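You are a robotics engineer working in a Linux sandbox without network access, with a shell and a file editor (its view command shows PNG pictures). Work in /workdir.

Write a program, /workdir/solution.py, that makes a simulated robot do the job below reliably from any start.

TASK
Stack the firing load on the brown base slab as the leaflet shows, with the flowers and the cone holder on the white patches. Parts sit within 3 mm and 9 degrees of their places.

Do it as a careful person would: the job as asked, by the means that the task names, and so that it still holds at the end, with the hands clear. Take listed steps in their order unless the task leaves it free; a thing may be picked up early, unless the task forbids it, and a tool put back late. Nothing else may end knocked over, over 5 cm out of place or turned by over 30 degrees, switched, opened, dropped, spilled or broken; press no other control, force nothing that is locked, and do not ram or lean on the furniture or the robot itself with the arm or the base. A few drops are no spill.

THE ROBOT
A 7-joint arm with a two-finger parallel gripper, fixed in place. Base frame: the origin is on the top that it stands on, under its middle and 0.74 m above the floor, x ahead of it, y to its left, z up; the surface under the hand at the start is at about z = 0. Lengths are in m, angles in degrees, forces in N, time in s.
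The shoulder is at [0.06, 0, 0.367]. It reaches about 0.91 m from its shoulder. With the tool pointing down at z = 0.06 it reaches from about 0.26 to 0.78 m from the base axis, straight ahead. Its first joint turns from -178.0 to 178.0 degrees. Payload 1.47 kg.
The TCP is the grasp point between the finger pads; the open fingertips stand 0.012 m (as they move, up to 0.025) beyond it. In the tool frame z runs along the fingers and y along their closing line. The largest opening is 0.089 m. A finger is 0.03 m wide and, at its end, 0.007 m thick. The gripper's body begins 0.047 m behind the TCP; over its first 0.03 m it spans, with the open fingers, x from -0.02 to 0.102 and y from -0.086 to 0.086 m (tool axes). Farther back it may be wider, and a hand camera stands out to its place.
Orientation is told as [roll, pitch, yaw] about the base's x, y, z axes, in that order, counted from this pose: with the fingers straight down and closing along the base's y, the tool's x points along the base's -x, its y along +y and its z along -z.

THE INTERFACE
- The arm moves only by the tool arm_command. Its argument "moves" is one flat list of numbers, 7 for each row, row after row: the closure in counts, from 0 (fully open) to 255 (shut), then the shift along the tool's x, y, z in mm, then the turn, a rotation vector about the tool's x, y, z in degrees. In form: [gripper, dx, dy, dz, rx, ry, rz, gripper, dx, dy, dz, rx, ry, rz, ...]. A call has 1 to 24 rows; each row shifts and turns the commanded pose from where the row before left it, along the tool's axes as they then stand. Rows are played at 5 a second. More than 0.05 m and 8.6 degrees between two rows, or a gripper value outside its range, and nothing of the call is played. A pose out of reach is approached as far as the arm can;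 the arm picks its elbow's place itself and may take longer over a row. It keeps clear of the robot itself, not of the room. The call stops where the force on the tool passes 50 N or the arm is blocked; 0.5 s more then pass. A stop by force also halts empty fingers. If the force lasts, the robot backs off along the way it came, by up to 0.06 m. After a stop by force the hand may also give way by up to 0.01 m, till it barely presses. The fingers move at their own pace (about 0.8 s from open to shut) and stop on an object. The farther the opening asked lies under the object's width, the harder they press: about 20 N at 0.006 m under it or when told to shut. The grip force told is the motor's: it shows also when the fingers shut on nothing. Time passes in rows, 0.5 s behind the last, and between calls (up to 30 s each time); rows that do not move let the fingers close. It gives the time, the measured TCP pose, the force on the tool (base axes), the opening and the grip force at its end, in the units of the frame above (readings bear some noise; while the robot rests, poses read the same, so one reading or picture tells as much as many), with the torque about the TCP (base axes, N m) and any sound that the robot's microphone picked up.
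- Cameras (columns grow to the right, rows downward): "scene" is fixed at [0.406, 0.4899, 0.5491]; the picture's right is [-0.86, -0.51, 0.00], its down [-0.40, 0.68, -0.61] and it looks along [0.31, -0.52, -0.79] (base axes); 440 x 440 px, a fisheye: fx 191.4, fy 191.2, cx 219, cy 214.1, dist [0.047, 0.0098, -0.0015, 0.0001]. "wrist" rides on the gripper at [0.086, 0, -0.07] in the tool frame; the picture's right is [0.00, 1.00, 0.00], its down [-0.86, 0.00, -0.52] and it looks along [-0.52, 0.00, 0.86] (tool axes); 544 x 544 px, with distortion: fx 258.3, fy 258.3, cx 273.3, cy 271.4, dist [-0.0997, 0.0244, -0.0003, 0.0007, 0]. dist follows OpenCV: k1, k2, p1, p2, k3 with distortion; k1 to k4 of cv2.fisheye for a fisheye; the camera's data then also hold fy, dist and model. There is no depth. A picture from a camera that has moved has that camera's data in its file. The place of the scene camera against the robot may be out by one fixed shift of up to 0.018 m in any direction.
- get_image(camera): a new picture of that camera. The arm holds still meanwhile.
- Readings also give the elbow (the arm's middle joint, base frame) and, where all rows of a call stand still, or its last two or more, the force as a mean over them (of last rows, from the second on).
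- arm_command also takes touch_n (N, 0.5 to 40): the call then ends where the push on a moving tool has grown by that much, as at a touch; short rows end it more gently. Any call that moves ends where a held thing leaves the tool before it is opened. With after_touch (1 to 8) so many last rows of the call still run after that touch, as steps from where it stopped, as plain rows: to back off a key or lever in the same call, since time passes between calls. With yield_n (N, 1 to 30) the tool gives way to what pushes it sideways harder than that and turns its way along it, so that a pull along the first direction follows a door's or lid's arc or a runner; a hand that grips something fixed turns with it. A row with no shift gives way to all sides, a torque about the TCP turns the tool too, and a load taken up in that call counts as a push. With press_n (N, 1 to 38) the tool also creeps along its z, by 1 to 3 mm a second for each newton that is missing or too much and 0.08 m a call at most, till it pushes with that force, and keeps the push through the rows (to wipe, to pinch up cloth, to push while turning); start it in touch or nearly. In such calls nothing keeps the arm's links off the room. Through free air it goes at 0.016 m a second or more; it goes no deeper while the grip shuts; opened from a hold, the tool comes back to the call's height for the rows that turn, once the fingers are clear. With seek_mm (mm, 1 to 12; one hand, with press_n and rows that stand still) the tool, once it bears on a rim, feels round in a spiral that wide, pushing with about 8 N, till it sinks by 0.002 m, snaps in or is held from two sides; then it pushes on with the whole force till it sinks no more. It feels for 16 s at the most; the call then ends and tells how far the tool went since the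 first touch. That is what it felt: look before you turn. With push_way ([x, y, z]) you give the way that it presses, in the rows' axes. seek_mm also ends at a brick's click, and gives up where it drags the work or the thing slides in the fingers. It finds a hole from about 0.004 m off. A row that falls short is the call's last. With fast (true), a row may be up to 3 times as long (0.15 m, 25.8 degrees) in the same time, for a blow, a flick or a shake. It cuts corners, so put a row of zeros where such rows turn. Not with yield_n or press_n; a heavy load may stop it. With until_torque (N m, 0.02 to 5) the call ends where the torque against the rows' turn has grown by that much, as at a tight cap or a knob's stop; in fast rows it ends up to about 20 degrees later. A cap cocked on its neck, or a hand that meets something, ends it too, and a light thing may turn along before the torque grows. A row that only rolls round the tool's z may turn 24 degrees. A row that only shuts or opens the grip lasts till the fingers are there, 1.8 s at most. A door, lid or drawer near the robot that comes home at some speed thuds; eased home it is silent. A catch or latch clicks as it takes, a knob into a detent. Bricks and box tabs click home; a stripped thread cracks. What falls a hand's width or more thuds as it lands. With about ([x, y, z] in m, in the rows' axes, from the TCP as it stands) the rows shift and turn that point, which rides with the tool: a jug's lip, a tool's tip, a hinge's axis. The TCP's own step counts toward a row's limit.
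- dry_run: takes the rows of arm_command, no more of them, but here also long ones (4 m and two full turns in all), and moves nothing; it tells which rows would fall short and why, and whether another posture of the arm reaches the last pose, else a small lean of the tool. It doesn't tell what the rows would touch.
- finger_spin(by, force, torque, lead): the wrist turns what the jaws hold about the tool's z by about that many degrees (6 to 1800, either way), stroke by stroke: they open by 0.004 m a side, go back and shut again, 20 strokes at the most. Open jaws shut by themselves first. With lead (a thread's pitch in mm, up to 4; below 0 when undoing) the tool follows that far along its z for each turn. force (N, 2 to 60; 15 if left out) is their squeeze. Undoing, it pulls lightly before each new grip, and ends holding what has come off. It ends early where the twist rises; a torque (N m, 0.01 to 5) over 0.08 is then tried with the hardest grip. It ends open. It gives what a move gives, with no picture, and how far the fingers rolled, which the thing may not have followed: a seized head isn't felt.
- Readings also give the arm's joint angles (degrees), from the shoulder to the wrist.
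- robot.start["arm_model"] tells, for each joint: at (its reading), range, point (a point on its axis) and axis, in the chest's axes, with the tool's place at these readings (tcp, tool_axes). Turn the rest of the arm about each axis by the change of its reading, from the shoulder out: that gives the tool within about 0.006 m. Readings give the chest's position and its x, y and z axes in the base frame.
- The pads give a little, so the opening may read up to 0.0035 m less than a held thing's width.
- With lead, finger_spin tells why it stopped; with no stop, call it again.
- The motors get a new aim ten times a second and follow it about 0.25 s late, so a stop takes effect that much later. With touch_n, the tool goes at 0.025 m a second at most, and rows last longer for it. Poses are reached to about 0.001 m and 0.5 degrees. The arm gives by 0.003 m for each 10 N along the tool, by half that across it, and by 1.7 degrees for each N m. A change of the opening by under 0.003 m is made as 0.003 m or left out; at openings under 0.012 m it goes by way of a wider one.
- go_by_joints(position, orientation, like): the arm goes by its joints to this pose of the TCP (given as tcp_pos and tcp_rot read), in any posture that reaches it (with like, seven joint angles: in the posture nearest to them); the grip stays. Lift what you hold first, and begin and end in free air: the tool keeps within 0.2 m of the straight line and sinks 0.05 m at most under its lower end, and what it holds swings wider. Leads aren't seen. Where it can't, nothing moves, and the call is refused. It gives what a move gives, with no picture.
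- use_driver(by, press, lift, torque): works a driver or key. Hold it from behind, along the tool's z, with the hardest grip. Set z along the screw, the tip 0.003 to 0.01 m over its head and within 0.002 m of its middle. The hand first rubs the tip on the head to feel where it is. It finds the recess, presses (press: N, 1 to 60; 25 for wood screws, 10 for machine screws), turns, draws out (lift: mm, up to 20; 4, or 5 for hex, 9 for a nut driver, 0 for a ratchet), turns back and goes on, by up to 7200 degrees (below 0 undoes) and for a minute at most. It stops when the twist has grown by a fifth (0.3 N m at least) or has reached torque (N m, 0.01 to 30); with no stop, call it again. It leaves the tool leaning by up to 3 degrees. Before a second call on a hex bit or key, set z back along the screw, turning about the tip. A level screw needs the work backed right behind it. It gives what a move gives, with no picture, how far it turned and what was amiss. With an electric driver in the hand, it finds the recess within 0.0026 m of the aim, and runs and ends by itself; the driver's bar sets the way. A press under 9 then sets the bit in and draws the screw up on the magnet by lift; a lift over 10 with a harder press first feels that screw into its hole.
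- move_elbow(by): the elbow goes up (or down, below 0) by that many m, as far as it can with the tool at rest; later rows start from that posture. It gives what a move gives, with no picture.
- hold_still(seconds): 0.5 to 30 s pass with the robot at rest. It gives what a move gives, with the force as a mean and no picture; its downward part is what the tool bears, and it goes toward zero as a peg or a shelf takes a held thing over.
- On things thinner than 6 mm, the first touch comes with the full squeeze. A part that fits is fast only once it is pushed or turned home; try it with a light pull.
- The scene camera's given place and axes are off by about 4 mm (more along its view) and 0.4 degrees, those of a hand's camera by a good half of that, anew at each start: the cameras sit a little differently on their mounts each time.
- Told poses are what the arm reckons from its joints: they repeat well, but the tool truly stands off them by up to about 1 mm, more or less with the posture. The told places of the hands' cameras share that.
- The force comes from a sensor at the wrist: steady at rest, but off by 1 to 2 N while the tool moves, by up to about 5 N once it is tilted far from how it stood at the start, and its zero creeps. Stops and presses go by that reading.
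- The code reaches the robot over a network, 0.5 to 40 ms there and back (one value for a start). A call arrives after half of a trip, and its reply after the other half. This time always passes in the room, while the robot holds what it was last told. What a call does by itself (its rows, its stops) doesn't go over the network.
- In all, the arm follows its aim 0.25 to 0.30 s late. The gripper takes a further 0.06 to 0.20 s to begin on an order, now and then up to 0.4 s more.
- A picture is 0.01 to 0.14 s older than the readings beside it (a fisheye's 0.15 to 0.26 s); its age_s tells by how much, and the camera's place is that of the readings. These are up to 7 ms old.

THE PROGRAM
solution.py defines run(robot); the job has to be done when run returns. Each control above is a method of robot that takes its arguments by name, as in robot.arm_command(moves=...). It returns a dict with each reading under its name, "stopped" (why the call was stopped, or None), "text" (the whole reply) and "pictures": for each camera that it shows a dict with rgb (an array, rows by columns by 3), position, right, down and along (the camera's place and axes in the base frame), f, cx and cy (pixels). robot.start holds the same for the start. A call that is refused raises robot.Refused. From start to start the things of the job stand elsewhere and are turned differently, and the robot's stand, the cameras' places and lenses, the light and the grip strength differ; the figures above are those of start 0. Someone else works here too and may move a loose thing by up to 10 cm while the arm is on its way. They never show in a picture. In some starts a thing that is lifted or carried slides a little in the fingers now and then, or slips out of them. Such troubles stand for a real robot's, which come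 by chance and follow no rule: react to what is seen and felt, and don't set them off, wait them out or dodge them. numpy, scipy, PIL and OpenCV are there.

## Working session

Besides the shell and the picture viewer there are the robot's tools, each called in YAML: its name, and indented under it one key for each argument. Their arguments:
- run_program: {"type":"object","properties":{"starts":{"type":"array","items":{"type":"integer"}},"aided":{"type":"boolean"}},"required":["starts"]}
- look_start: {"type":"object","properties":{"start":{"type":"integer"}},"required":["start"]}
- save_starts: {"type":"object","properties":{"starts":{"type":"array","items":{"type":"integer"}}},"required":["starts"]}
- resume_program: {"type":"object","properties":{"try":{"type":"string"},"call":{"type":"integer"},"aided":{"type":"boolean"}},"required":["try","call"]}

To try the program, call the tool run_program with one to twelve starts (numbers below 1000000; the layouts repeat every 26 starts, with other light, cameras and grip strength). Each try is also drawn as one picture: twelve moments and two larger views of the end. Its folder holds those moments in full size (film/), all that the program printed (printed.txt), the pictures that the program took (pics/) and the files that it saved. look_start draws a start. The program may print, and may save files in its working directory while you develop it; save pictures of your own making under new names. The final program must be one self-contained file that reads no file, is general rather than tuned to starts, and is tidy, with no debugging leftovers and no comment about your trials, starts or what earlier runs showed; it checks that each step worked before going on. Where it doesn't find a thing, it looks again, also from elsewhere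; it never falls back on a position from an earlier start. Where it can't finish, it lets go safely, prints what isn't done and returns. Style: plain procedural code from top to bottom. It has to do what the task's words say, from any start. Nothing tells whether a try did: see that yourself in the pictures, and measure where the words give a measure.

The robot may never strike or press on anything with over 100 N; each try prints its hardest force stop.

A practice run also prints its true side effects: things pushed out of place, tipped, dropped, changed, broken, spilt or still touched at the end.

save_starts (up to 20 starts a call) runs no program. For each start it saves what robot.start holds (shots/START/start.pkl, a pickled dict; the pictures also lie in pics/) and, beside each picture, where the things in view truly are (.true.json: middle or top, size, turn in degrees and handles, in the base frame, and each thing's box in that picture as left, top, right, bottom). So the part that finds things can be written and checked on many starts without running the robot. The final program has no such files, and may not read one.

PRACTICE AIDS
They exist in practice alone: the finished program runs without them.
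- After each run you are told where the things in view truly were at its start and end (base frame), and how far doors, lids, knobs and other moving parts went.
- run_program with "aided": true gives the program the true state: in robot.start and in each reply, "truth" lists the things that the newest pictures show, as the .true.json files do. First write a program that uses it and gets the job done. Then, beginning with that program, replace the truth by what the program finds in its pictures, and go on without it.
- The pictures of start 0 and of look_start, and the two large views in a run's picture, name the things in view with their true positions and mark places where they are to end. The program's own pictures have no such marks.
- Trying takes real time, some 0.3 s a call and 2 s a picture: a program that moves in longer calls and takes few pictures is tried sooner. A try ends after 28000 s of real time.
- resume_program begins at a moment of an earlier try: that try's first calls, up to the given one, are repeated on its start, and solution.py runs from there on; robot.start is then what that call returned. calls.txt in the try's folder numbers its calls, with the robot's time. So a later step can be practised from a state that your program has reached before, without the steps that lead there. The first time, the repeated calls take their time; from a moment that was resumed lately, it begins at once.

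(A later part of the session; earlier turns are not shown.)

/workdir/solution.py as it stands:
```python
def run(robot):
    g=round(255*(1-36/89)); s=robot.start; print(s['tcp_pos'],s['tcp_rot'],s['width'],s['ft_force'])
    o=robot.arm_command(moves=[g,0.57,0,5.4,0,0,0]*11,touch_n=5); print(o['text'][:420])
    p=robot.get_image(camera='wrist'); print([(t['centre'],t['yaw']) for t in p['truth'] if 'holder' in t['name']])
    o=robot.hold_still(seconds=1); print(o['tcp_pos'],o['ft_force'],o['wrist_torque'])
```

```bash
cd /workdir/dev; sed -n 420,900p main.py
```

```text
        now = errors(values)
        slopes = np.array([errors(values + 0.01 * np.eye(len(values))[i]) - now for i in free]).T / 0.01
        weighted = slopes.T / (1 + now ** 2)
        values[free] -= np.linalg.solve(weighted @ slopes + np.diag(play[free] ** -2.0),
                                        weighted @ now + values[free] / play[free] ** 2)
    return values


def fit(thing, views, play=(20, 20, 0, 0, 0, 20), pivot=None, reaches=(8, 4, 1.5, 1)):
    """The thing moved onto its outline in the views, within play about a pivot.

    Its support is the share of the outline that the pictures bear out.
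    """
    pivot = frame(middle(thing)) if pivot is None else pivot
    shape, held = showing(thing), np.linalg.inv(pivot) @ thing['pose']
    change = np.zeros(6)
    for reach in reaches:
        pairs = [(match_outline(shape, pivot @ nudge(change) @ held, view, reach), view) for view in views]
        pairs = [(match, view) for match, view in pairs if match]
        if not pairs:
            return dict(thing, support=0, in_sight=0, firm=0)

        def errors(values):
            moved = pivot @ nudge(values) @ held
            return np.concatenate([misses(match, moved, view) for match, view in pairs])
        change = solve(errors, change, np.array(play, float))
    borne_out = (abs(errors(change)) < 1.5) * np.concatenate([match['worth'] for match, _ in pairs])
    in_sight, firm = np.sum([(match['weight'], match['firm']) for match, _ in pairs], 0)
    return dict(thing, pose=pivot @ nudge(change) @ held, support=borne_out.sum() / max(in_sight, 12),
                in_sight=in_sight, firm=firm)


def calibrate(slab, views):
    """The camera's mounting error that makes all views agree on the slab."""
    def sights(values):
        return [(slab['pose'] @ nudge(values[6:]), corrected(view, values[:6])) for view in views]

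    def errors(values):
        return np.concatenate([misses(match, *sight) for match, sight in zip(matches, sights(values)) if match])

    values = np.zeros(12)
    for reach in (10, 5, 2, 1):
        matches = [match_outline(SHAPES['slab'], *sight, reach) for sight in sights(values)]
        values = solve(errors, values, np.array([4, 4, 4, 0.5, 0.5, 0.5, 20, 20, 0.3, 0.2, 0.2, 10]))
    return values[:6]


# ------------------------------------------------------------------ finding things

def find_mat(views):
    """The grey mat's pose, or None; which of its long sides faces the leaflet stays open."""
    plane = grid(np.arange(-400, 1200, 10), np.arange(-1100, 1100, 10), [12]).reshape(160, 220, 3)
    casts = np.arange(-0.21, 0.3, 0.07)
    grey, seen = np.zeros((2, 160, 220, len(casts)), np.float32)
    for view in views:
        pixels = project(view, plane)
        colours = lookup(view['rgb'], pixels) + 6
        lightness = colours.mean(-1, keepdims=True) / (view['rgb'][:HAND_ROW].mean() + 6)
        visible = ((pixels > 0) & (pixels < (543, HAND_ROW))).all(-1, keepdims=True) & (lightness > 0.6)
        grey += visible * (abs(np.log(colours[..., :1] / colours[..., 2:]) - casts) < 0.07) * (lightness < 1.6)
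        seen += visible
    greyness = (2 * grey - seen) / np.maximum(seen, 1)
    in_reach = np.linalg.norm(plane, axis=-1) < 750
    best, pose = 0.5, None
    for angle in range(0, 180, 2):
        u, v, _ = abs(grid(np.arange(-500, 501, 10), np.arange(-500, 501, 10), [0]) @ turn('z', angle)).T
        inside, rim = (u < 420) & (v < 165), (u < 445) & (v < 190)
        pattern = (inside / inside.sum() - (rim & ~inside) / (rim & ~inside).sum()).reshape(101, 101)
        score = cv2.filter2D(greyness, -1, pattern, borderType=cv2.BORDER_CONSTANT).max(-1) * in_reach
        if score.max() > best:
            best, pose = score.max(), frame(plane.reshape(-1, 3)[score.argmax()] * (1, 1, 0), turn('z', angle))
    return pose


def mat_grey(views, mat):
    spots = np.vstack([mat_colours(view, mat) for view in views])
    warmth = (spots[:, 0] + 6) / (spots[:, 2] + 6)
    return np.median(spots[warmth < np.median(warmth)], 0)


def find_leaflet(views, mat):
    """The mat with its y toward the leaflet behind one of its long sides, and that leaflet; or None."""
    across, up = np.linspace(-200, 200, 20), np.linspace(10, 287, 15)
    inside, beside = (np.r_[grid([-210 - gap, 210 + gap], [0], up), grid(across, [0], [-gap])] @ LEAFLET_LEAN.T
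                      for gap in (-12, 12))
    places = grid(np.arange(-200, 201, 5), np.arange(180, 211, 10), np.arange(-9, 10, 3))
    mats = mat @ frame(rotation=turn('z', [0, 180]))
    poses = mats[:, None] @ frame(places * (1, 1, 0), turn('z', places[:, 2]))
    score = (votes(views, carry(poses, inside), 'white', 'grey')
             - votes(views, carry(poses, beside), 'white', 'grey')).mean(-1)
    side, place = np.unravel_index(score.argmax(), score.shape)
    if score.max() < 0.2:
        return None
    leaflet = dict(kind='leaflet', pose=poses[side, place])
    return [dict(kind='mat', pose=mats[side]), fit(leaflet, [expectant(view, []) for view in views], reaches=(8, 4))]


# Per family: the turns about the upright that look different, the heights at which its
# colour is sought, and the tilts at which it rests when it has fallen.
LOOKS = {
    'slab': (range(0, 360, 8), [18], []),
    'board': (range(0, 360, 8), [9], []),
    'holder': (range(0, 360, 10), [12], []),
    'prop': ([0], [24, 36, 48], [90]),
    'flower': ([0], [20], [75, 130, 170]),
    'cone': (range(-60, 60, 20), [15, 28], [90]),
}


def footprint_pattern(kind, attitude, cell):
    """A filter that answers to a thing's colour where it covers the ground, and to none around it."""
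    reach = int(np.abs(carry(attitude, corners_of(kind))[:, :2]).max() / cell) + 4
    own, covered = np.zeros((2, 2 * reach + 1, 2 * reach + 1), np.uint8)
    for part in SHAPES[kind]:
        if part['colour']:
            cells = carry(attitude, part['corners'] * (0.9, 0.9, 1))[:, :2] / cell + reach
            paint(own, cells, int(part['colour'] == SHAPES[kind][0]['colour']))
            paint(covered, cells, 1)
    other = cv2.dilate(covered, np.ones((7, 7))) - own
    return own / own.sum() - 0.8 * other / other.sum()


def resting(kind, rotation):
    """The pose with this rotation in which a thing rests on z = 0, its middle over the origin."""
    corners = corners_of(kind)
    shift = -rotation @ (0, 0, corners[:, 2].max() / 2)
    shift[2] = -(corners @ rotation.T)[:, 2].min()
    return frame(shift, rotation)


def guesses(kind, views, mat, known):
    """The poses on or beside the mat in which the views' colours suggest a thing of this kind."""
    cell = 3
    on_mat = grid(np.arange(-300, 331, cell), np.arange(-600, 661, cell), [0])[:, [1, 0, 2]].reshape(211, 421, 3)
    spots = carry(mat, on_mat)
    spots[..., 2] += height_at(ground_map(known), spots)
    if kind == 'board' and known:
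        spots[abs(on_mat[..., 0] - RAILS[0][0]) < 110, 2] = RAILS[0][2]
    colour = SHAPES[kind][0]['colour']
    taken = painted_heights([carry(thing['pose'], part['corners']) for thing in known for part in SHAPES[thing['kind']]
                             if part['colour'] == colour or thing['kind'] == 'robot'])
    vacant = height_at(cv2.dilate(taken, np.ones((3, 3))), spots) == 0
    yaws, levels, tilts = LOOKS[family(kind)]
    ways = [(turn('z', yaws), levels)] + [(turn('z', range(0, 360, 20)) @ turn('x', lean), [14]) for lean in tilts]
    for rotations, levels in ways:
        shares = np.min([votes(views, spots + (0, 0, level), colour) for level in levels], 0) ** 2 * vacant
        attitudes = [resting(kind, rotation) for rotation in rotations]
        scores = np.array([cv2.filter2D(shares, -1, footprint_pattern(kind, attitude, cell)) for attitude in attitudes])
        peaks = scores.max(0)
        for _ in range(14 if family(kind) == 'prop' else 3):
            row, column = np.unravel_index(peaks.argmax(), peaks.shape)
            if peaks[row, column] < 0.12:
                break
            cv2.circle(peaks, (int(column), int(row)), 25 if kind in FLAT else 6, 0, -1)
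            grounds = np.unique(spots[max(row - 4, 0):row + 5, max(column - 4, 0):column + 5, 2])
            for index in np.flatnonzero(scores[:, row, column] >= 0.85 * scores[:, row, column].max()):
                for ground in grounds:
                    yield dict(kind=kind, pose=frame((*spots[row, column, :2], ground), mat[:3, :3]) @ attitudes[index])
    if family(kind) == 'cone':
        yield from (dict(kind=kind, pose=mat @ frame(socket), sunk=RACK_DEPTH) for socket in RACK)


def upright(thing):
    return tilt(thing['pose']) < (60 if thing['kind'] == 'board' else 20)


def is_round(thing):
    """Whether a thing is the same from all sides, as it stands."""
    return family(thing['kind']) in ROUND and upright(thing)


def likelihood(thing):
    """How well a fitted thing is borne out, counting that most things stand level and upright."""
    return thing['support'] + (0.1 if tilt(thing['pose']) < 0.01 else 0)


def overlap(thing, other):
    gap = middle(thing) - middle(other)
    if thing['kind'] == other['kind'] == 'board':
        return np.hypot(*gap[:2]) < 100 and abs(gap[2]) < 20
    return not {thing['kind'], other['kind']} & set(FLAT) and np.hypot(*gap[:2]) < 21 and abs(gap[2]) < 40


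def could_be_there(prop, views, length=32):
    """Whether every view shows clay, or nothing, along this much of a prop's axis from its tip."""
    points = carry(prop['pose'], grid([0], [0], corners_of(prop['kind'])[:, 2].max() - np.arange(6, length, 4)))
    labels = np.array([lookup(view['labels'], project(view, points)) for view in views])
    return np.isin(labels, [LABEL[name] for name in ('clay', 'table', 'wood', 'unseen')]).mean(1).min() > 0.5


def find_on_board(kind, board, views, known):
    """A list of the likeliest prop astray on a board, from which only faint edges set it off."""
    def merit(prop):
        return prop['support'] * min(prop['in_sight'] / 100, 1)

    views = [expectant(view, known) for view in views]
    attitudes = [np.eye(4)] + [resting(kind, rotation) for rotation in turn('z', range(0, 360, 20)) @ turn('x', 90)]
    spots = board['pose'] @ frame(grid(np.arange(-70, 71, 10), np.arange(-55, 56, 10), [9]))
    props = [dict(kind=kind, pose=spot @ attitude) for spot in spots for attitude in attitudes]
    for _ in range(2):
        props = [prop for prop in props
                 if could_be_there(prop, views, 68) and not any(overlap(prop, other) for other in known)]
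        best = sorted((fit(prop, views, play=(10, 10, 0, 0, 0, 20), reaches=(6, 3, 1.5, 1)) for prop in props),
                      key=merit, reverse=True)[:30]
        props = [dict(prop, pose=prop['pose'] @ frame((0, 0, shift)))
                 for prop in best for shift in ([0] if upright(prop) else range(-8, 9, 2))]
    return [prop for prop in best[:1] if merit(prop) > 0.58]


def grounded(thing, ground):
    """The thing on the ground under its middle, if it is a small one that stands."""
    if thing['kind'] in FLAT or not upright(thing):
        return thing
    level = height_at(ground, middle(thing) + ring(6, 0)).max()
    return dict(thing, pose=raised(thing['pose'], level - thing['pose'][2, 3]))


def sightings_of(kind, views, mat, known):
    """Fitted guesses at things of a kind; what has fallen may slope, and a board may rest at any height."""
    level, ground = list(guesses(kind, views, mat, known)), ground_map(known)
    fallen = [guess for guess in level if not upright(guess)]
    if kind == 'board':
        fallen = [guess for height in range(20, 190, 20) for guess in guesses(kind, views, raised(mat, height), [])]
    fallen = [fit(guess, views, play=(20, 20, 20, 15, 15, 20), reaches=(20, 20, 15, 10, 5, 2.5)) for guess in fallen]
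    for reaches in ((10, 5), (5, 2.5)):
        level = [grounded(fit(guess, views, play=(10, 10, 0, 0, 0, 20), reaches=reaches), ground) for guess in level]
    return level + [thing for thing in fallen if thing['support'] > (0.7 if kind in FLOWERS else 0.6)]


def find_things(kinds, views, mat, known, near=None):
    """The likeliest things of these kinds, one for each entry, apart from the known ones and maybe near a pose."""
    kinds, found = list(kinds), []
    boards = [thing for thing in known if thing['kind'] == 'board' and 'base' in thing]
    views = [screened(view, boards) for view in views]
    for group in (['slab'], ['board'], sorted(set(LOAD) - {'board'})):
        sightings = [thing for kind in group if kind in kinds
                     for thing in sightings_of(kind, views, mat, known + found)
                     if near is None or distance(thing['pose'], near) < 160]
        for thing in sorted(sightings, key=likelihood, reverse=True):
            if (thing['kind'] in kinds and likelihood(thing) > (0.5 if family(thing['kind']) == 'prop' else 0.4)
                    and not any(overlap(thing, other) for other in known + found)):
                kinds.remove(thing['kind'])
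                found.append(thing)
    for kind in kinds:
        if boards and family(kind) == 'prop':
            found += find_on_board(kind, boards[0], views, known + found)
    return found


# ------------------------------------------------------------------ the arm and the hand

DOWN = np.diag([-1.0, 1, -1])
LINKS = np.array([(60, 0, 367), (0, 0, 0), (0, 0, 293), (52.5, 0, 0), (-77.5, 0, 342.5), (0, 0, 0), (-76, 0, 97)])
JOINT_LOW, JOINT_HIGH = np.array([(-170, -110, -170, 25, -170, -90, -360), (170, 112, 170, 175, 170, 172, 360)])
CAMERA = np.array([86, 0, -70])
OPEN = 89
OUTWARD_GIVE = 0.09  # how far the arm stretches for each newton that it presses down with


def attitude(yaw, pitch):
    """The tool's rotation; a pitch above 0 lowers the camera's side of the hand."""
    return turn('z', yaw) @ turn('y', -np.asarray(pitch)) @ DOWN


def chain(joints):
    """The tool's poses for rows of joint angles, and each joint's place and axis."""
    place, rotation, places, axes = np.zeros((len(joints), 3)), np.eye(3)[None], [], []
    for link, axis, angles in zip(LINKS, 'zyzyzyz', joints.T):
        place = place + rotation @ link
        rotation = rotation @ turn(axis, angles)
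        places.append(place)
        axes.append(rotation[..., 'xyz'.index(axis)])
    return frame(place + 150 * rotation[..., 2], rotation * (-1, -1, 1)), np.stack(places, 1), np.stack(axes, 1)


def postures(poses, like=None):
    """Joint angles for tool poses, with the elbow up or like the given ones, and whether they reach them."""
    joints = np.tile([0.0, 35, 0, 80, 0, 63, 0] if like is None else like, (len(poses), 1))
    if like is None:
        joints[:, 0] = bearing(poses[:, :3, 3] - LINKS[0])
        joints[:, 6] = wrapped(joints[:, 0] - heading(poses) + 180)
    swivel = joints[:, 2].copy()
    for settling in np.arange(45) >= 33:
        tools, places, axes = chain(joints)
        twist = Rotation.from_matrix(poses[:, :3, :3] @ tools[:, :3, :3].swapaxes(1, 2)).as_rotvec()
        error = np.c_[poses[:, :3, 3] - tools[:, :3, 3], 300 * twist]
        slopes = np.radians(np.concatenate([np.cross(axes, tools[:, None, :3, 3] - places), 300 * axes], 2))
        drift = np.outer(0 if settling else 0.3 * (swivel - joints[:, 2]), np.eye(7)[2])[..., None]
        damped = slopes.swapaxes(1, 2) @ slopes + (0.03 if settling else 0.3) * np.eye(6)
        step = drift + slopes @ np.linalg.solve(damped, error[..., None] - slopes.swapaxes(1, 2) @ drift)
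        step = step[..., 0] / np.maximum(abs(step).max(1) / 17, 1)
        joints = np.clip(joints + step, JOINT_LOW, JOINT_HIGH)
    joints[:, 6] = wrapped(joints[:, 6])
    return joints, np.linalg.norm(error, axis=1) < 0.5


def fingertip(opening):
    """How far the fingers stand out beyond the TCP."""
    return np.sqrt(55 ** 2 - (opening / 2 - 9) ** 2) - 30


def shell(low, high, spacing=13):
    points = grid(*[np.linspace(a, b, int((b - a) / spacing) + 2) for a, b in zip(low, high)])
    return points[((points == low) | (points == high)).any(1)]


HAND_BODY = np.vstack([shell((-20, -40, -77), (20, 40, -47)), shell((-38, -52, -150), (38, 52, -77)),
                       shell((60, -24, -110), (118, 24, -57)), shell((20, -20, -130), (90, 20, -85)),
                       shell((-66, -22, -125), (-25, 22, -77))])
ARM_GIRTH = np.r_[ring(48, -20, corners=10), ring(28, -56, corners=6), [(0, 0, -64)]]


def finger_points(opening, closed):
    """Points on the fingers, which sweep from an opening in to a closed width."""
    side, x, back, depth = grid([-1, 1], [-15, -5, 5, 15], [0, 8, 17, 29, 41, 50, 60, 70], [0, 0.5, 1]).T
    y = closed / 2 + depth * ((opening - closed) / 2 + np.interp(back, (16, 17, 41, 70), (7.5, 11.5, 12, 41)))
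    return np.stack(np.broadcast_arrays(x, side * y, fingertip(closed) - back), -1)


def arm_points(joints):
    """Points under the forearm and the wrist; they need obstacles widened by 14 mm."""
    tools, places, _ = chain(joints)
    forearm = places[:, 3:4] + np.linspace(0.3, 1, 8)[:, None] * (places[:, 5:6] - places[:, 3:4])
    flange = carry(tools, [(0, 0, -180)])
    wrist = places[:, 5:6] + np.linspace(1 / 3, 1, 3)[:, None] * (flange - places[:, 5:6])
    return (np.concatenate([forearm, wrist], 1)[:, :, None] + ARM_GIRTH).reshape(len(joints), -1, 3)


def hand_points(tools, riding):
    """Points on the hand, lowered by a margin, and the points that ride with it."""
    return np.concatenate([carry(tools, HAND_BODY) - (0, 0, 6), carry(tools, riding)], 1)


def widened(heights, margin):
    return cv2.dilate(heights, cv2.getStructuringElement(cv2.MORPH_ELLIPSE, (2 * margin // CELL + 1,) * 2))


def is_clear(heights, points):
    return (points[..., 2] > height_at(heights, points)).all(-1)


def awkwardness(poses, obstacles, fingers):
    """How near tool poses bring the arm to its limits and to obstacles; infinite where they won't do."""
    joints, reached = postures(poses.reshape(-1, 4, 4))
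    cost = np.where(reached & (abs(joints[:, 6]) < 168), 0, np.inf)
    cost += np.maximum(abs(joints[:, [1, 3, 6]] - (50, 101, 0)) - (70, 56, 140), 0) @ (2, 2, 0.5)
    heights, arm, hand = height_map(obstacles), arm_points(joints), hand_points(poses.reshape(-1, 4, 4), fingers)
    for margin, price in ((0, np.inf), (2, 60), (4, 30), (6, 15), (10, 8), (14, 4), (20, 2)):
        cost[~is_clear(widened(heights, margin), hand)] += price
    for margin, price in ((0, np.inf), (6, 30), (14, 15)):
        cost[~is_clear(widened(heights, 14 + margin) + margin, arm)] += price
    return cost.reshape(poses.shape[:-2])


# ------------------------------------------------------------------ moving

def require(condition, trouble):
    if not condition:
        raise RuntimeError(trouble)


def note(job, reading, goal):
    """Take in the robot's reply to a move toward a goal, and notice when the hand has lost what it held.

    The tool scatters a little about the pose that the next rows start from, which is kept as the aim.
    """
    rotation = Rotation.from_euler('xyz', reading['tcp_rot'], degrees=True).as_matrix() @ DOWN
    tool = frame(1000 * np.array(reading['tcp_pos']), rotation)
    arrived = not reading.get('stopped') and abs((tool - goal) * (100, 100, 100, 1)).max() < 2
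    job.update(tool=tool, aim=frame(0.7 * goal[:3, 3] + 0.3 * tool[:3, 3], goal[:3, :3]) if arrived else tool,
               width=1000 * reading['width'], joints=np.array(reading['joint angles'], float),
               stopped=reading.get('stopped'))
    held = job['held']
    if held and (job['width'] < held['width'] / 3 or 'left' in (job['stopped'] or '')):
        job['held'] = None
        raise RuntimeError(f"the {held['kind']} slipped out of the fingers")


def set_opening(job, opening):
    job['grip'] = round(255 * (1 - min(opening / OPEN, 1)))
    note(job, job['robot'].arm_command(moves=[job['grip'], 0, 0, 0, 0, 0, 0]), job['aim'])


def glide(job, goal, step=45, **options):
    """Move the tool straight toward a pose; tells whether something stopped it."""
    change = np.linalg.inv(job['aim']) @ goal
    shift, twist = change[:3, 3], Rotation.from_matrix(change[:3, :3]).as_rotvec(degrees=True)
    count = int(max(np.linalg.norm(shift) / step, np.linalg.norm(twist) / 8)) + 1
    rows = np.array([[job['grip'], *shift @ nudge(np.r_[0, 0, 0, twist * row / count])[:3, :3] / count, *twist / count]
                     for row in range(count)])
    for first in range(0, count, 24):
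        note(job, job['robot'].arm_command(moves=rows[first:first + 24].ravel().tolist(), **options), goal)
        if job['stopped']:
            return True
    if distance(job['tool'], goal) > 1.5:  # a stretched arm lags
        note(job, job['robot'].hold_still(seconds=1), goal)
    return False


def reach_for(job, goal, **options):
    stopped = glide(job, goal, **options)
    if not stopped and distance(job['tool'], goal) > 2:
        stopped = glide(job, goal, **options)
    require(not stopped and distance(job['tool'], goal) < 5, 'the hand did not get where it was sent')


def swing(job, goal, joints, halvings=2):
    """Go by the joints to a pose in a posture; a way that the arm refuses is taken in halves."""
    orientation = Rotation.from_matrix(goal[:3, :3] @ DOWN).as_euler('xyz', degrees=True)
    try:
        note(job, job['robot'].go_by_joints(position=(goal[:3, 3] / 1000).tolist(), orientation=orientation.tolist(),
                                            like=joints.tolist()), goal)
    except job['robot'].Refused:
        require(halvings, 'the arm finds no way')
        halfway = (job['joints'] + joints) / 2
        swing(job, chain(halfway[None])[0][0], halfway, halvings - 1)
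        swing(job, goal, joints, halvings - 1)
    require(not job['stopped'], 'the arm was stopped on its way')


def riding_points(job):
    """Points on the fingers and around what they hold, in the tool's frame."""
    fingers = finger_points(job['width'], job['width'])
    if not job['held']:
        return fingers
    corners = corners_of(job['held']['kind'])
    return np.r_[fingers, carry(np.linalg.inv(job['held']['grasp']), shell(corners.min(0), corners.max(0), 25))]


def travel(job, goal):
    """Go up as far as needed, across by the joints, and down to a pose."""
    if abs((job['aim'] - goal) * (100, 100, 100, 1)).max() < 15:
        return reach_for(job, goal)
    riding = riding_points(job)
    heights = np.maximum(widened(height_map(apart_from(job, job['held'])), 24), 90) + 24
    lifts = np.maximum(np.arange(100, 520, 20)[:, None] - (job['tool'][2, 3], goal[2, 3]), 0)
    starts, ends = frame(lifts[:, :1] * (0, 0, 1)) @ job['aim'], frame(lifts[:, 1:] * (0, 0, 1)) @ goal
    for start, end, first, start_reached, last, end_reached in zip(starts, ends, *postures(starts, job['joints']),
                                                                   *postures(ends)):
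        way = np.linspace(first, last, 50)
        swept = np.concatenate([arm_points(way), hand_points(chain(way)[0], riding)], 1)
        if start_reached and end_reached and is_clear(heights, swept).all():
            break
    else:
        raise RuntimeError('there is no clear way for the arm')
    if distance(start, job['aim']) > 1:
        reach_for(job, start)
    swing(job, end, last)
    if distance(end, goal) > 1:
        reach_for(job, goal)


# ------------------------------------------------------------------ looking

def snap(job):
    """A picture from the wrist camera, once the arm has come to rest."""
    note(job, job['robot'].hold_still(seconds=0.5), job['aim'])
    if job['held']:
        update(job, job['held'], job['tool'] @ np.linalg.inv(job['held']['grasp']))
    fingers = carry(job['tool'], finger_points(job['width'], job['width']))
    view = make_view(job['robot'].get_image(camera='wrist')['pictures']['wrist'], job['mount'], np.split(fingers, 2))
    return develop(view, job['mat'], job['grey']) if job['grey'] is not None else view


def facing(thing):
    """The yaw at which the wrist is in the middle of its range over a thing."""
    return bearing(thing['pose'][:3, 3] - LINKS[0]) + 180


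def look_from(job, poses, prices):
    """A picture from the cheapest of these tool poses that is safe."""
    cost = prices + 3 * awkwardness(poses, apart_from(job, job['held']), riding_points(job) + (0, 0, 20))
    require(np.isfinite(cost.min()), 'there is no place to look from')
    travel(job, poses[cost.argmin()])
    return snap(job)


def look_at(job, point, stand_off, yaw, pitch):
    """A picture of a point, with the hand as near to this yaw and pitch as it can safely be and still see it."""
    turns = grid(np.arange(-180, 180, 15), np.arange(-50, 45, 9))
    rotations = attitude(yaw + turns[:, 0], turns[:, 1])
```

```bash
cd /workdir/dev; sed -n 900,1200p main.py
```

```text
    rotations = attitude(yaw + turns[:, 0], turns[:, 1])
    poses = frame(point - rotations @ (CAMERA + stand_off * turn('y', -14)[:, 2]), rotations)
    sights = point + (carry(poses, [CAMERA]) - point) * np.linspace(0.1, 1, 40)[:, None]
    screens = widened(height_map([thing for thing in job['things'] if thing['kind'] in ('board', 'leaflet')]), 16)
    return look_from(job, poses, abs(turns[:, 0]) / 3 + abs(turns[:, 1] - pitch) + 40 * ~is_clear(screens, sights))


def look_past_board(job, point, azimuth):
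    """A picture of a point past a long side of the held board, which stays level, from about this azimuth."""
    yaws, sides = grid(np.arange(0, 360, 15), [-1, 1]).T
    rotations = turn('z', yaws) @ job['aim'][:3, :3]
    sights = (rotations @ ((-155, 0, 255) + np.outer(sides, (0, 267, 0)))[..., None])[..., 0]
    poses = frame(point - sights - rotations @ CAMERA, rotations)
    return look_from(job, poses, abs(wrapped(bearing(-sights) - azimuth)) / 2)


def find_fixtures(job, views, recent):
    """Find the mat in the views and the leaflet in the most recent ones; tells whether both are there."""
    mat = find_mat(views)
    if mat is None:
        return False
    grey = mat_grey(views, mat)
    fixtures = find_leaflet([develop(view, mat, grey) for view in views][-recent:], mat)
    if fixtures:
        fixtures[0] = fit(fixtures[0], views, reaches=(15, 8, 4, 2))
        job.update(things=job['things'][:1] + fixtures, mat=fixtures[0]['pose'], grey=grey)
    return bool(fixtures)


def find_workplace(job):
    """Look all round from high over the hand's first spot, or from beside it; then make sure from over the mat."""
    job['things'], views = [dict(kind='robot', pose=np.eye(4))], []
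    reach_for(job, raised(job['aim'], 400 - job['aim'][2, 3]))
    for azimuth in bearing(1000 * np.array(job['robot'].start['tcp_pos']) - LINKS[0]) + np.array([0, 15, -15]):
        for turned in (45, 135, 225, 315):
            travel(job, frame(turn('z', azimuth) @ (430, 0, 430) + (60, 0, 0), attitude(azimuth + turned, 0)))
            views.append(snap(job))
        if find_fixtures(job, views, len(views)):
            points = carry(job['mat'], [(150, 150, 12), (-150, 150, 12)])
            views += [look_at(job, point, 450, heading(job['mat']) + 90, 0) for point in points]
            if find_fixtures(job, views, len(points)) and job['things'][-1]['support'] > 0.3:
                return
    raise RuntimeError('the mat and the leaflet are not to be seen')


def measure_mount(job, far_views):
    """Turn the camera round over the slab, at two heights, to learn how it sits on the hand."""
    slabs = [slab for view in far_views for slab in find_things(['slab'], [view], job['mat'], job['things'])]
    if not slabs:
        return
    slab, views = max(slabs, key=lambda slab: slab['support'] * slab['in_sight']), []
    x, y, _ = slab['pose'][:3, 3]
    for turned, height in ((-135, 150), (-45, 95), (45, 150), (135, 95)):
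        travel(job, frame((x, y, height), attitude(facing(slab) + turned, 0)))
        views.append(snap(job))
    mount = calibrate(slab, [expectant(view, []) for view in views + far_views])
    seen = fit(slab, [corrected(view, mount) for view in views])
    require(seen['support'] > 0.5, 'the slab is not where it was seen')
    for fixture in job['things'][1:]:
        fixture['pose'] = fit(fixture, [corrected(view, mount) for view in far_views], reaches=(15, 8, 4, 2))['pose']
    job.update(mount=mount, mat=job['things'][1]['pose'])


def rests_on(thing, base):
    return 'base' in thing and (thing['base'] is base or rests_on(thing['base'], base))


def apart_from(job, thing):
    return [other for other in job['things'] if other is not thing and not rests_on(other, thing)]


def update(job, thing, pose):
    """Give a thing a new pose, and let what stands on it follow."""
    change = pose @ np.linalg.inv(thing['pose'])
    for other in job['things']:
        if other is thing or rests_on(other, thing):
            other['pose'] = change @ other['pose']


def is_loose(thing):
    return thing['kind'] in LOAD and 'base' not in thing


def refit(job, thing, views):
    """A resting thing as these views show it past the others; round ones keep their yaw."""
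    spin = 0 if is_round(thing) else 2
    views = [expectant(view, [other for other in job['things'] if other is not thing]) for view in views]
    return fit(thing, views, play=(4, 4, 0, 0, 0, spin), reaches=(6, 4, 2.5, 1.5, 1))


def confirm(job, thing, views):
    """Bring a thing's pose up to date from the views; tells whether it is there, or else hidden."""
    seen = refit(job, thing, views)
    if seen['support'] > 0.4 and seen['firm'] > 10:
        update(job, thing, seen['pose'])
    return seen['support'] > 0.4 or seen['in_sight'] < 8


def survey(job):
    """Find all that is not yet stacked; look from more places while something is missing, and anew after a setback."""
    tours = ([(-250, 0), (-50, -70), (80, 80), (220, -90), (420, -30), (310, 150)],
             [(480, 120), (250, 240), (480, -140), (150, -120), (-100, 120), (-400, -60)])
    stacked = [thing for thing in job['things'] if 'base' in thing]
    known = [thing for thing in job['things'] if not is_loose(thing) and thing['kind'] != 'slab'
             or any(rests_on(other, thing) for other in stacked)]
    wanted = ['slab'] + LOAD
    for thing in known:
        if thing['kind'] in wanted:
            wanted.remove(thing['kind'])
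    views = []
    for side, tour in zip((90, 0), tours):
        yaw = heading(job['mat']) + side + 25 * job['setbacks']
        views += [look_at(job, point, 370, yaw, -14) for point in carry(job['mat'], [(*spot, 12) for spot in tour])]
        if not job['mount'].any():
            job['things'] = list(known)
            measure_mount(job, views)
        found = find_things(wanted, [corrected(view, job['mount']) for view in views], job['mat'], known)
        job['things'] = known + found
        if len(found) == len(wanted):
            return


def study(job, thing):
    """Look at a thing closely from three sides to see how it rests."""
    stand_off, pitch = (260, 5) if thing['kind'] == 'board' else (190, 22)
    views = [look_at(job, middle(thing), stand_off, facing(thing) + turned, pitch) for turned in (-110, 0, 110)]
    found = find_things([thing['kind']], views, job['mat'], apart_from(job, thing), thing['pose'])
    require(found, f"the {thing['kind']} is not where it was seen")
    lean, views = 8 * (tilt(found[0]['pose']) > 0.01), [expectant(view, apart_from(job, thing)) for view in views]
    thing.update(fit(found[0], views, play=(4, 4, lean / 4, lean, lean, 5), reaches=(4, 2, 1)), studied=True)
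    corners, ground = carry(thing['pose'], corners_of(thing['kind'])), -widened(-ground_map(apart_from(job, thing)), 6)
    thing['pose'] = raised(thing['pose'], np.clip((height_at(ground, corners) - corners[:, 2]).max(), 0, 4))


# ------------------------------------------------------------------ planning a transfer

# Per kind or family, standing upright:
#   opening, width  the fingers' opening for the approach, and the least width in the grip
#   lows            the heights that the lowest finger corner may have, each with its price
#   band            the heights between which the pads hold
#   seat, leeway    how deep it goes into its seat, and how far off its place it may be left
#   give            how far it may shift and turn in the fingers, where that has to be measured
GRIPS = {
    'flower': dict(opening=62, width=38, lows={2.5: 0, 11.5: 14}, band=(17, 27), seat=0, leeway=1.2,
                   give=(3, 3, 0, 0, 0, 0)),
    'holder': dict(opening=36, width=26, lows={2.5: 0}, band=(2, 14), seat=0, leeway=1.2),
    'cone': dict(opening=26, width=14, lows={14.5: 0}, band=(14, 26), seat=SOCKET_DEPTH, leeway=3,
                 give=(1, 0, 0, 0, 0, 0)),
    'tall prop': dict(opening=38, width=25, lows={43: 0}, band=(43, 70), seat=9, leeway=3),
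    'short prop': dict(opening=38, width=25, lows={25: 0}, band=(25, 52), seat=9, leeway=3),
    'board': dict(opening=35, width=24, lows={-4: 0, 1: 100}, band=(0, 9), seat=18, leeway=3,
                  give=(1, 0.5, 3, 0, 4, 1)),
}
BOARD_BAR = -2.75
PITCHES = np.arange(-66, 49, 6)
SQUARE, ASKEW = [(0, 0)], grid(np.arange(-36, 37, 12), np.arange(-18, 19, 9))  # the hand's skew and roll


def grip_of(thing):
    return GRIPS.get(thing['kind']) or GRIPS[family(thing['kind'])]


def opening_for(thing, grasps):
    """The fingers' opening for the approach; it is wider where they come askew to a thing's axis."""
    return grip_of(thing)['opening'] + np.maximum(50 * abs(grasps[..., 2, 1]) - 8, 0)


def fingers_for(thing, grasps=np.eye(4)):
    return finger_points(opening_for(thing, grasps)[..., None], grip_of(thing)['width'])


def pinch(rotations, width, centre, band, low):
    """Tool poses with the lowest finger corner at low, and the pads' part within band of a point centred on it."""
    pad = carry(frame(rotation=rotations), grid(np.arange(-15, 16), [0], fingertip(width) - np.arange(37)))
    heights = low - pad[..., 2].min(-1)
    touching = (abs(pad[..., 2] + heights[..., None] - centre[2]) < band)[..., None] + 1e-9
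    places = centre - (pad * touching).sum(-2) / touching.sum(-2)
    places[..., 2] = heights
    return frame(places, rotations)


def fallen_grasp_poses(thing, slants):
    """Tool poses that grip a fallen thing at its band or near its foot, as for grasp_poses."""
    grip, pose, variants = grip_of(thing), thing['pose'], []
    for height, price in ((np.mean(grip['band']), 0), (10, 25)):
        centre = carry(pose, [(0, 0, height)])[0]
        for skew, roll in slants:
            way = turn('z', bearing(pose[:3, 2]) + skew) @ turn('x', roll)
            dip = (opening_for(thing, pose[:3, :3].T @ way) / 2 + 7.5) * abs(way[2, 1])
            low = max(lowest(thing), centre[2] - grip['width'] / 2) + 1.5 + dip
            if low < centre[2] - 2.5 or not roll:
                poses = pinch(way @ attitude(np.array([[0], [180]]), PITCHES), grip['width'], centre, 4, low)
                variants.append((poses, price + 2 * (abs(skew) + abs(roll))))
    return [np.array(column) for column in zip(*variants)]


def grasp_poses(thing):
    """Tool poses that grip an upright thing across its axis, by variant, yaw and pitch, and each variant's price."""
    grip, pose = grip_of(thing), thing['pose']
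    centre = np.array([0, BOARD_BAR * (thing['kind'] == 'board'), np.mean(grip['band'])])
    yaws = np.arange(0, 360, 15 if is_round(thing) else 180)[:, None]
    variants = grid(list(grip['lows']), (0, -4, 4, -8, 8) if thing['kind'] == 'board' else [0])
    poses = np.array([pinch(attitude(skew + yaws, PITCHES), grip['width'], centre, np.ptp(grip['band']) / 2, low)
                      for low, skew in variants])
    if family(thing['kind']) == 'cone':  # between a flat side and the edge opposite, which is twice as far out
        poses[..., :3, 3] += poses[..., :3, 1] * (2.33 * np.cos(np.radians(yaws)))[..., None]
    return pose @ poses, [grip['lows'][low] + 3 * abs(skew) for low, skew in variants]


def lean_cost(poses):
    return (180 - tilt(poses)) / 3


def grasp_options(job, thing, slants=SQUARE):
    """The tool's poses in a thing's frame in which it can be picked up, and their costs."""
    poses, prices = grasp_poses(thing) if upright(thing) else fallen_grasp_poses(thing, slants)
    grasps = np.linalg.inv(thing['pose']) @ poses
    cost = awkwardness(poses, apart_from(job, thing), fingers_for(thing, grasps.reshape(-1, 4, 4))) + lean_cost(poses)
    cost += np.reshape(prices, (-1, 1, 1))
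    for failed in job['failed']:
        cost += 40 * np.exp(-np.linalg.norm(((poses - failed) * (100, 100, 100, 1))[..., :3, :], axis=(-2, -1)) / 30)
    usable = np.isfinite(cost)
    if is_round(thing):
        usable &= (cost == cost.min((0, 1))) & (cost < cost.min() + 40)
    return grasps[usable], cost[usable]


def best_transfer(job, thing, options, targets, prices=0):
    """The cheapest of the grasps and target poses as (cost, grasp, target)."""
    grasps, cost = options
    if not len(grasps):
        return np.inf, None, None
    poses = targets @ grasps[:, None]
    cost = cost[:, None] + prices + lean_cost(poses) + awkwardness(poses, apart_from(job, thing), fingers_for(thing))
    grasp, target = np.unravel_index(cost.argmin(), cost.shape)
    return cost.min(), grasps[grasp], targets[target]


def free_spots(job, thing):
    """The roomiest few spots on the mat within easy reach; for a board, the vacant rails."""
    if thing['kind'] == 'board':
        spots = carry(job['mat'], RAILS)
        return spots[height_at(height_map(apart_from(job, thing)), spots) == 12]
    room = cv2.distanceTransform((height_map(apart_from(job, thing)) == 12).astype(np.uint8), cv2.DIST_L2, 5) * CELL
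    spots = carry(job['mat'], grid(np.arange(-400, 401, 10), np.arange(-150, 151, 10), [12]))
    merit = np.minimum(height_at(room, spots), 80) - abs(np.hypot(*(spots - LINKS[0])[:, :2].T) - 480) / 10
    merit[height_at(room, spots) < np.abs(corners_of(thing['kind'])[:, :2]).max() + 15] = -np.inf
    chosen = []
    while len(chosen) < 5 and np.isfinite(merit.max()):
        chosen.append(spots[merit.argmax()])
        merit[np.linalg.norm(spots - chosen[-1], axis=1) < 60] = -np.inf
    return np.array(chosen).reshape(-1, 3)


def in_the_way(job, thing, targets):
    """The loose neighbour that makes a thing hard to move and is easier to pick up itself, if any."""
    def effort(without):
        rest = dict(job, things=[other for other in job['things'] if not any(other is gone for gone in without)])
        options = grasp_options(rest, thing)
        return min(best_transfer(rest, thing, options, targets)[:1] if upright(thing) else options[1], default=np.inf)

    near = [other for other in apart_from(job, thing) if is_loose(other) and other['kind'] != 'board'
            and distance(other['pose'], thing['pose']) < 220]
    now = min(effort([]), 1000)
    if now < 50 or effort(near) > now - 25:
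        return None
    # Whose absence helps most counts first, then who hinders most when all the others are gone.
    merits = [-min(effort([other]), now) + min(effort([rest for rest in near if rest is not other]), now) / 2
              - grasp_options(job, other)[1].min(initial=5000) for other in near]
    return near[np.argmax(merits)]


def plan_set_down(job, thing, options):
    """A grasp and a pose on the mat: upright if it can be, else lying so that it can be stood up next."""
    spots = free_spots(job, thing)
    require(len(spots), f"there is no free spot for the {thing['kind']}")
    yaws = heading(job['mat']) + np.arange(0, 360, 180 if thing['kind'] == 'board' else 30)
    turns = frame(spots[:, None], turn('z', yaws)).reshape(-1, 4, 4)
    cost, grasp, target = best_transfer(job, thing, options, turns)
    if cost < 120 or upright(thing):
        require(np.isfinite(cost), f"the {thing['kind']} cannot be set down")
        return grasp, target
    way = turn('z', bearing(thing['pose'][:3, 2]))
    head_up = way @ turn('y', min(90 - tilt(thing['pose']), 0)) @ way.T
    lying = turns @ resting(thing['kind'], head_up @ thing['pose'][:3, :3])
    head_first = np.array([fallen_grasp_poses(dict(thing, pose=pose), SQUARE)[0][0, 0, 2] for pose in lying])
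    prices = awkwardness(head_first, apart_from(job, thing), fingers_for(thing))
    cost, grasp, target = best_transfer(job, thing, options, lying, prices)
    require(np.isfinite(cost), f"the {thing['kind']} cannot be picked up")
    return grasp, target


# ------------------------------------------------------------------ picking and placing

def squared(thing, grasp):
    """A grasp once the thing, gripped askew, has turned to lie flat on the pads."""
    across, pivot = grasp[:3, 1] * (thing['kind'] != 'board', 1, 0), grasp[:3, 3] * (0, 0, 1)
    return frame(pivot, Rotation.align_vectors([across], [grasp[:3, 1]])[0].as_matrix()) @ frame(-pivot) @ grasp


def pick(job, thing, grasp):
```

```bash
cd /workdir/dev; sed -n 1200,1492p main.py
```

```text
def pick(job, thing, grasp):
    """Grip a thing and lift it; till that has worked, the grasp counts as one to avoid."""
    grip = grip_of(thing)
    job['failed'].append(thing['pose'] @ grasp)
    set_opening(job, opening_for(thing, grasp))
    travel(job, raised(thing['pose'] @ grasp, 65))
    require(confirm(job, thing, [snap(job)]), f"the {thing['kind']} is not where it was seen")
    goal = thing['pose'] @ grasp
    reach_for(job, raised(goal, 60))
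    if glide(job, goal, step=6, touch_n=5):
        glide(job, raised(job['aim'], 1.5))
    require(distance(job['tool'], goal) < 7, f"the fingers did not get round the {thing['kind']}")
    shortfall = np.linalg.inv(goal) @ job['tool'][:, 3]
    set_opening(job, 0)
    require(grip['width'] - 5 < job['width'] < grip['opening'] - 6, f"the fingers missed the {thing['kind']}")
    thing.update(grasp=squared(thing, grasp) @ frame(shortfall[:3] * (1, 0, 1)), width=job['width'], sunk=0)
    job['held'] = thing
    reach_for(job, raised(job['aim'], 30) if upright(thing) else job['aim'] @ frame((0, 0, -30)), step=15)
    job['failed'].pop()


def measure_grasp(job, view):
    """Find how the held thing sits in the fingers now; a board may even have slid down and tipped."""
    thing = job['held']
    if 'give' not in grip_of(thing):
        return
    pivot = frame(carry(job['tool'], [(0, 0, 12)])[0], turn('z', heading(job['tool'])))
    held = np.linalg.inv(pivot) @ thing['pose']
    slips = grid(np.arange(0, 25, 4), (0, -7, 7)) if thing['kind'] == 'board' else [(0, 0)]
    fits = [fit(dict(thing, pose=pivot @ frame((0, 0, -slide), turn('y', tip)) @ held), [expectant(view, [])],
                grip_of(thing)['give'], pivot, reaches=(3, 2, 1)) for slide, tip in slips]
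    seen = max(fits, key=lambda seen: seen['support'] + 0.12 * (seen is fits[0]))
    if seen['support'] > 0.3 and seen['firm'] > 10:
        thing['grasp'] = np.linalg.inv(seen['pose']) @ job['tool']
        update(job, thing, seen['pose'])


def lower(job, goal, force):
    """Feel down toward a pose and past it; gives how far above it the hand was stopped."""
    require(glide(job, raised(goal, -28), step=3, touch_n=force), f"the {job['held']['kind']} found nothing to rest on")
    return job['tool'][2, 3] - goal[2, 3]


def seat(job, goal, depth):
    """Put the held thing down, depth into its seat; where it lands high, try a little to each side.

    The second try is on the rim on purpose, since a thing that has slid in the fingers lands high everywhere.
    """
    force, rim = 8 if job['held']['kind'] == 'board' else 4, depth
    give = OUTWARD_GIVE * force * turn('z', bearing(goal[:3, 3] - LINKS[0]))[:, 0]
    sides = np.r_[[(0, 0, 0), (5, 0, 0), (0, 0, 0)], ring(1.5, 0, corners=4)[[2, 0, 1, 3]], ring(3, 0, corners=8)]
    for side in sides @ turn('z', heading(goal) + 90).T:
        aim = frame(side - give) @ goal
        reach_for(job, raised(aim, job['aim'][2, 3] - goal[2, 3]))
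        gap = lower(job, aim, force)
        if rim - depth + 2.5 < gap < rim - 1:
            gap = lower(job, aim, force + 4)
        if gap < rim - 0.4 * depth or not depth:
            return
        rim = max(rim, gap)
        reach_for(job, raised(job['aim'], depth + 2), step=10)
    raise RuntimeError(f"the {job['held']['kind']} did not go into its seat")


def release(job, pose):
    """Leave the held thing in this pose and draw the hand up."""
    thing, job['held'] = job['held'], None
    update(job, thing, pose)
    set_opening(job, grip_of(thing)['opening'])
    reach_for(job, raised(job['aim'], 50), step=15)


def set_down(job, target):
    """Put the held thing on the mat."""
    thing = job['held']
    travel(job, raised(target @ thing['grasp'], 35))
    measure_grasp(job, snap(job))
    goal = target @ thing['grasp']
    if not postures(np.array([goal, raised(goal, 50)]), job['joints'])[1].all():  # it has tipped in the fingers
        goal = frame(goal[:3, 3], job['aim'][:3, :3])
    seat(job, goal, 0)
    release(job, target)
    thing['studied'] = False


def let_go(job):
    """Free the hand and raise it: what it holds goes on the mat, or else straight down till it touches."""
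    thing = job['held']
    try:
        if thing:
            set_down(job, plan_set_down(job, thing, (thing['grasp'][None], np.zeros(1)))[1])
    except (RuntimeError, job['robot'].Refused):
        if job['held']:
            job['held'] = None
            glide(job, raised(job['aim'], -job['aim'][2, 3]), step=5, touch_n=6)
    if job['grip'] == 255:
        set_opening(job, job['width'] + 14)
    glide(job, raised(job['aim'], max(280 - job['aim'][2, 3], 0)), step=25)


# ------------------------------------------------------------------ the job

# The leaflet's steps: what goes where on which base.
STEPS = ([('rose', 'slab', (55, 28, 18)), ('holder', 'slab', (0, -42, 18))]
         + [(f'{colour} cone', 'holder', (*socket, 4)) for colour, socket in zip(('green', 'white', 'blue'), SOCKETS)]
         + [('tall prop', 'slab', (*pin, 18)) for pin in PINS]
         + [('board', 'slab', (0, 0, 88)), ('dahlia', 'board', (-54, 18, 9)), ('peony', 'board', (54, 18, 9))]
         + [('short prop', 'board', (*pin, 9)) for pin in PINS]
         + [('board', 'board', (0, 0, 61))])
CHECKED_BEFORE = [step for before, step in zip(STEPS, STEPS[1:])
                  if family(step[0]) in ('holder', 'prop', 'board') and step[0] != before[0]]


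def base_of(job, step):
    bases = [thing for thing in job['things'] if thing['kind'] == step[1] and not is_loose(thing)]
    require(bases, f'no {step[1]} is to be seen')
    return bases[0]


def steps_left(job):
    return [step for step in STEPS if not any('base' in thing and thing['step'] == step for thing in job['things'])]


def ideal_pose(thing):
    return ideal_pose(thing['base']) @ frame(thing['step'][2]) if 'base' in thing else thing['pose']


def place_on(base, step):
    """A step's place on its base, drawn toward its ideal place as far as a seat's play allows."""
    place = base['pose'] @ frame(step[2])
    error = (ideal_pose(base) @ frame(step[2]) - place)[:3, 3]
    return frame(error * 0.7 / max(np.linalg.norm(error), 0.7)) @ place


def misplacement(thing):
    """How far a stacked thing is off its place on its base, counting its twist where that matters."""
    error = np.linalg.inv(thing['base']['pose'] @ frame(thing['step'][2])) @ thing['pose']
    twist = 0 if is_round(thing) else abs(wrapped(heading(error)))
    return np.linalg.norm(error[:3, 3]) + twist / 3


def props_on(job, base):
    return [thing for thing in job['things'] if family(thing['kind']) == 'prop' and thing.get('base') is base]


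def sits_well(job, thing, views):
    """Whether a stacked thing is in its place; the leeway grows with each try, and once props hem it in."""
    if family(thing['kind']) == 'prop' and not could_be_there(thing, views):
        return False
    leeway = grip_of(thing)['leeway'] + 0.2 * job['tries'].count(thing['step'])
    if props_on(job, thing['base']):
        leeway = max(leeway, 2.7)
    return confirm(job, thing, views) and misplacement(thing) < leeway


def check_level(job, newest=None):
    """Look over the top level of the stack from two sides; what doesn't sit well counts as loose again."""
    boards = [thing for thing in job['things'] if thing['kind'] == 'board' and not is_loose(thing)]
    base = max(boards or [base_of(job, STEPS[0])], key=lambda thing: thing['pose'][2, 3])
    views = [look_at(job, middle(base), 250, facing(base) + turned, 5) for turned in (-80, 80)]
    confirm(job, base, views)
    level = [thing for thing in job['things'] if rests_on(thing, base) or thing is newest]
    for thing in sorted(level, key=lambda thing: thing['pose'][2, 3]):
        if not sits_well(job, thing, views):
            del thing['base']


def check_props(job, base):
    """With the board already in the hand, see that the props still stand to bear it; in doubt, from two sides."""
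    point, props = raised(base['pose'], 70)[:3, 3], props_on(job, base)
    views = [look_past_board(job, point, heading(job['mat']) + 180)]
    if any(refit(job, prop, views)['support'] < 0.38 for prop in props):
        views.append(look_past_board(job, point, heading(job['mat'])))
        require(all(could_be_there(prop, views) for prop in props), 'a prop no longer stands')


def put_in_place(job, thing, base, step, spin):
    """Carry the held thing to its place, seat it, and see whether it sits well."""
    depth = grip_of(thing)['seat']
    if thing['kind'] == 'board':
        check_props(job, base)
    travel(job, raised(place_on(base, step) @ spin @ thing['grasp'], depth + 30))
    view = snap(job)
    measure_grasp(job, view)
    require(thing['kind'] == 'board' or confirm(job, base, [view]), f"the {base['kind']} is not where it was seen")
    seat(job, place_on(base, step) @ spin @ thing['grasp'], depth)
    release(job, place_on(base, step) @ spin)
    thing.update(base=base, step=step, sunk=SOCKET_DEPTH * (base['kind'] == 'holder'))
    job['tries'].append(step)
    views = [snap(job)]
    if not (thing['kind'] == 'board' or confirm(job, base, views)) or not sits_well(job, thing, views):
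        check_level(job, thing)


def urgency(job, thing, cost):
    """What the growing stack would make harder to pick up goes first; else what costs least."""
    fixed, grown = [other for other in job['things'] if not is_loose(other)], [base_of(job, STEPS[0])]
    for kind, base, place in STEPS[:-1]:
        below = next(other for other in grown if other['kind'] == base)
        grown.append(dict(kind=kind, pose=below['pose'] @ frame(place)))
    now = grasp_options(dict(job, things=fixed), thing)[1].min(initial=1000)
    later = grasp_options(dict(job, things=fixed + grown), thing)[1].min(initial=1000 + 2 * now)
    return later - now - min(cost, 1000) / 100


def is_astray(job, thing):
    """Whether a thing is a loose board that does not lie on its rails."""
    offsets = abs(carry(np.linalg.inv(job['mat']), [thing['pose'][:3, 3]]) - RAILS)
    return thing['kind'] == 'board' and is_loose(thing) and not (offsets < (25, 25, 4)).all(1).any()


def put_aside(job, thing):
    """Move a thing to a free spot; a fallen one is taken askew where the hand has no room otherwise."""
    grasps, cost = grasp_options(job, thing)
    if upright(thing) or (cost < 100).any():
        grasp, target = plan_set_down(job, thing, (grasps, cost))
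        pick(job, thing, grasp)
        set_down(job, target)
    else:
        grasps, cost = grasp_options(job, thing, ASKEW)
        require(len(cost), f"the {thing['kind']} cannot be picked up")
        pick(job, thing, grasps[cost.argmin()])
        let_go(job)


def advance(job, step):
    """Bring a thing of the step's kind to its place, or first make it easier to pick up."""
    base = base_of(job, step)
    strays = [thing for thing in job['things'] if is_astray(job, thing)]
    if strays and (step[0] != 'board' or distance(strays[0]['pose'], base['pose']) < 190):  # it may cover something
        study(job, strays[0])
        put_aside(job, strays[0])
        return take_stock(job)
    loose = [thing for thing in job['things'] if thing['kind'] == step[0] and is_loose(thing)]
    require(loose, f'no {step[0]} is to be seen')
    loose = strays[:1] or [thing for thing in loose if thing.get('step') == step] or loose
    spins = frame(rotation=turn('z', np.arange(0, 360, 15 if family(step[0]) in ROUND else 360)))
    targets = place_on(base, step) @ spins
    plans = [(thing, *best_transfer(job, thing, grasp_options(job, thing), targets))
             for thing in loose if upright(thing)]
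    if len(plans) > 1:
        plans.sort(key=lambda plan: urgency(job, *plan[:2]), reverse=True)
    thing, cost, grasp, target = plans[0] if plans else (loose[0], np.inf, None, None)
    neighbour = in_the_way(job, thing, targets)
    if neighbour:
        thing, cost = neighbour, np.inf
    if not thing.get('studied') and (thing['kind'] in FLOWERS or not upright(thing) or is_astray(job, thing)):
        study(job, thing)
    elif np.isfinite(cost):
        pick(job, thing, grasp)
        put_in_place(job, thing, base, step, np.linalg.inv(targets[0]) @ target)
    else:
        put_aside(job, thing)


def take_stock(job):
    """Find out where everything is, at the start and after a setback."""
    if not job['mount'].any():
        find_workplace(job)
    survey(job)
    require(job['mount'].any(), 'no slab is to be seen')
    left = steps_left(job)
    if left != STEPS:
        check_level(job)
    if left != steps_left(job):
        survey(job)


def stack(job):
    """Work through the steps; each level is checked before props hem it in and before a board covers it."""
    for _ in range(3 * len(STEPS)):
        if steps_left(job) and steps_left(job)[0] in CHECKED_BEFORE:
            check_level(job)
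        if not steps_left(job):
            return
        advance(job, steps_left(job)[0])


def run(robot):
    job = dict(robot=robot, held=None, grip=0, grey=None, mount=np.zeros(6), things=[], failed=[], tries=[], setbacks=0)
    note(job, robot.start, np.eye(4))
    while job['setbacks'] < 16:
        try:
            take_stock(job)
            stack(job)
            break
        except (RuntimeError, robot.Refused) as trouble:
            print('Setback:', trouble)
            job['setbacks'] += 1
            let_go(job)
    let_go(job)
    for kind, base, _ in steps_left(job):
        print(f'Not done: the {kind} is not in its place on the {base}.')
```

```bash
cd /workdir; cp dev/main.py solution.py; cp dev/main.py dev/main_v051.py; python -c "import solution; print('ok', len(solution.STEPS))"; python -m pyflakes solution.py 2>/dev/null | head; grep -n "truth\|open(\|import " solution.py
```

```text
ok 15
7:import cv2
8:import numpy as np
9:from scipy.ndimage import gaussian_filter1d
10:from scipy.spatial import ConvexHull
11:from scipy.spatial.transform import Rotation
```

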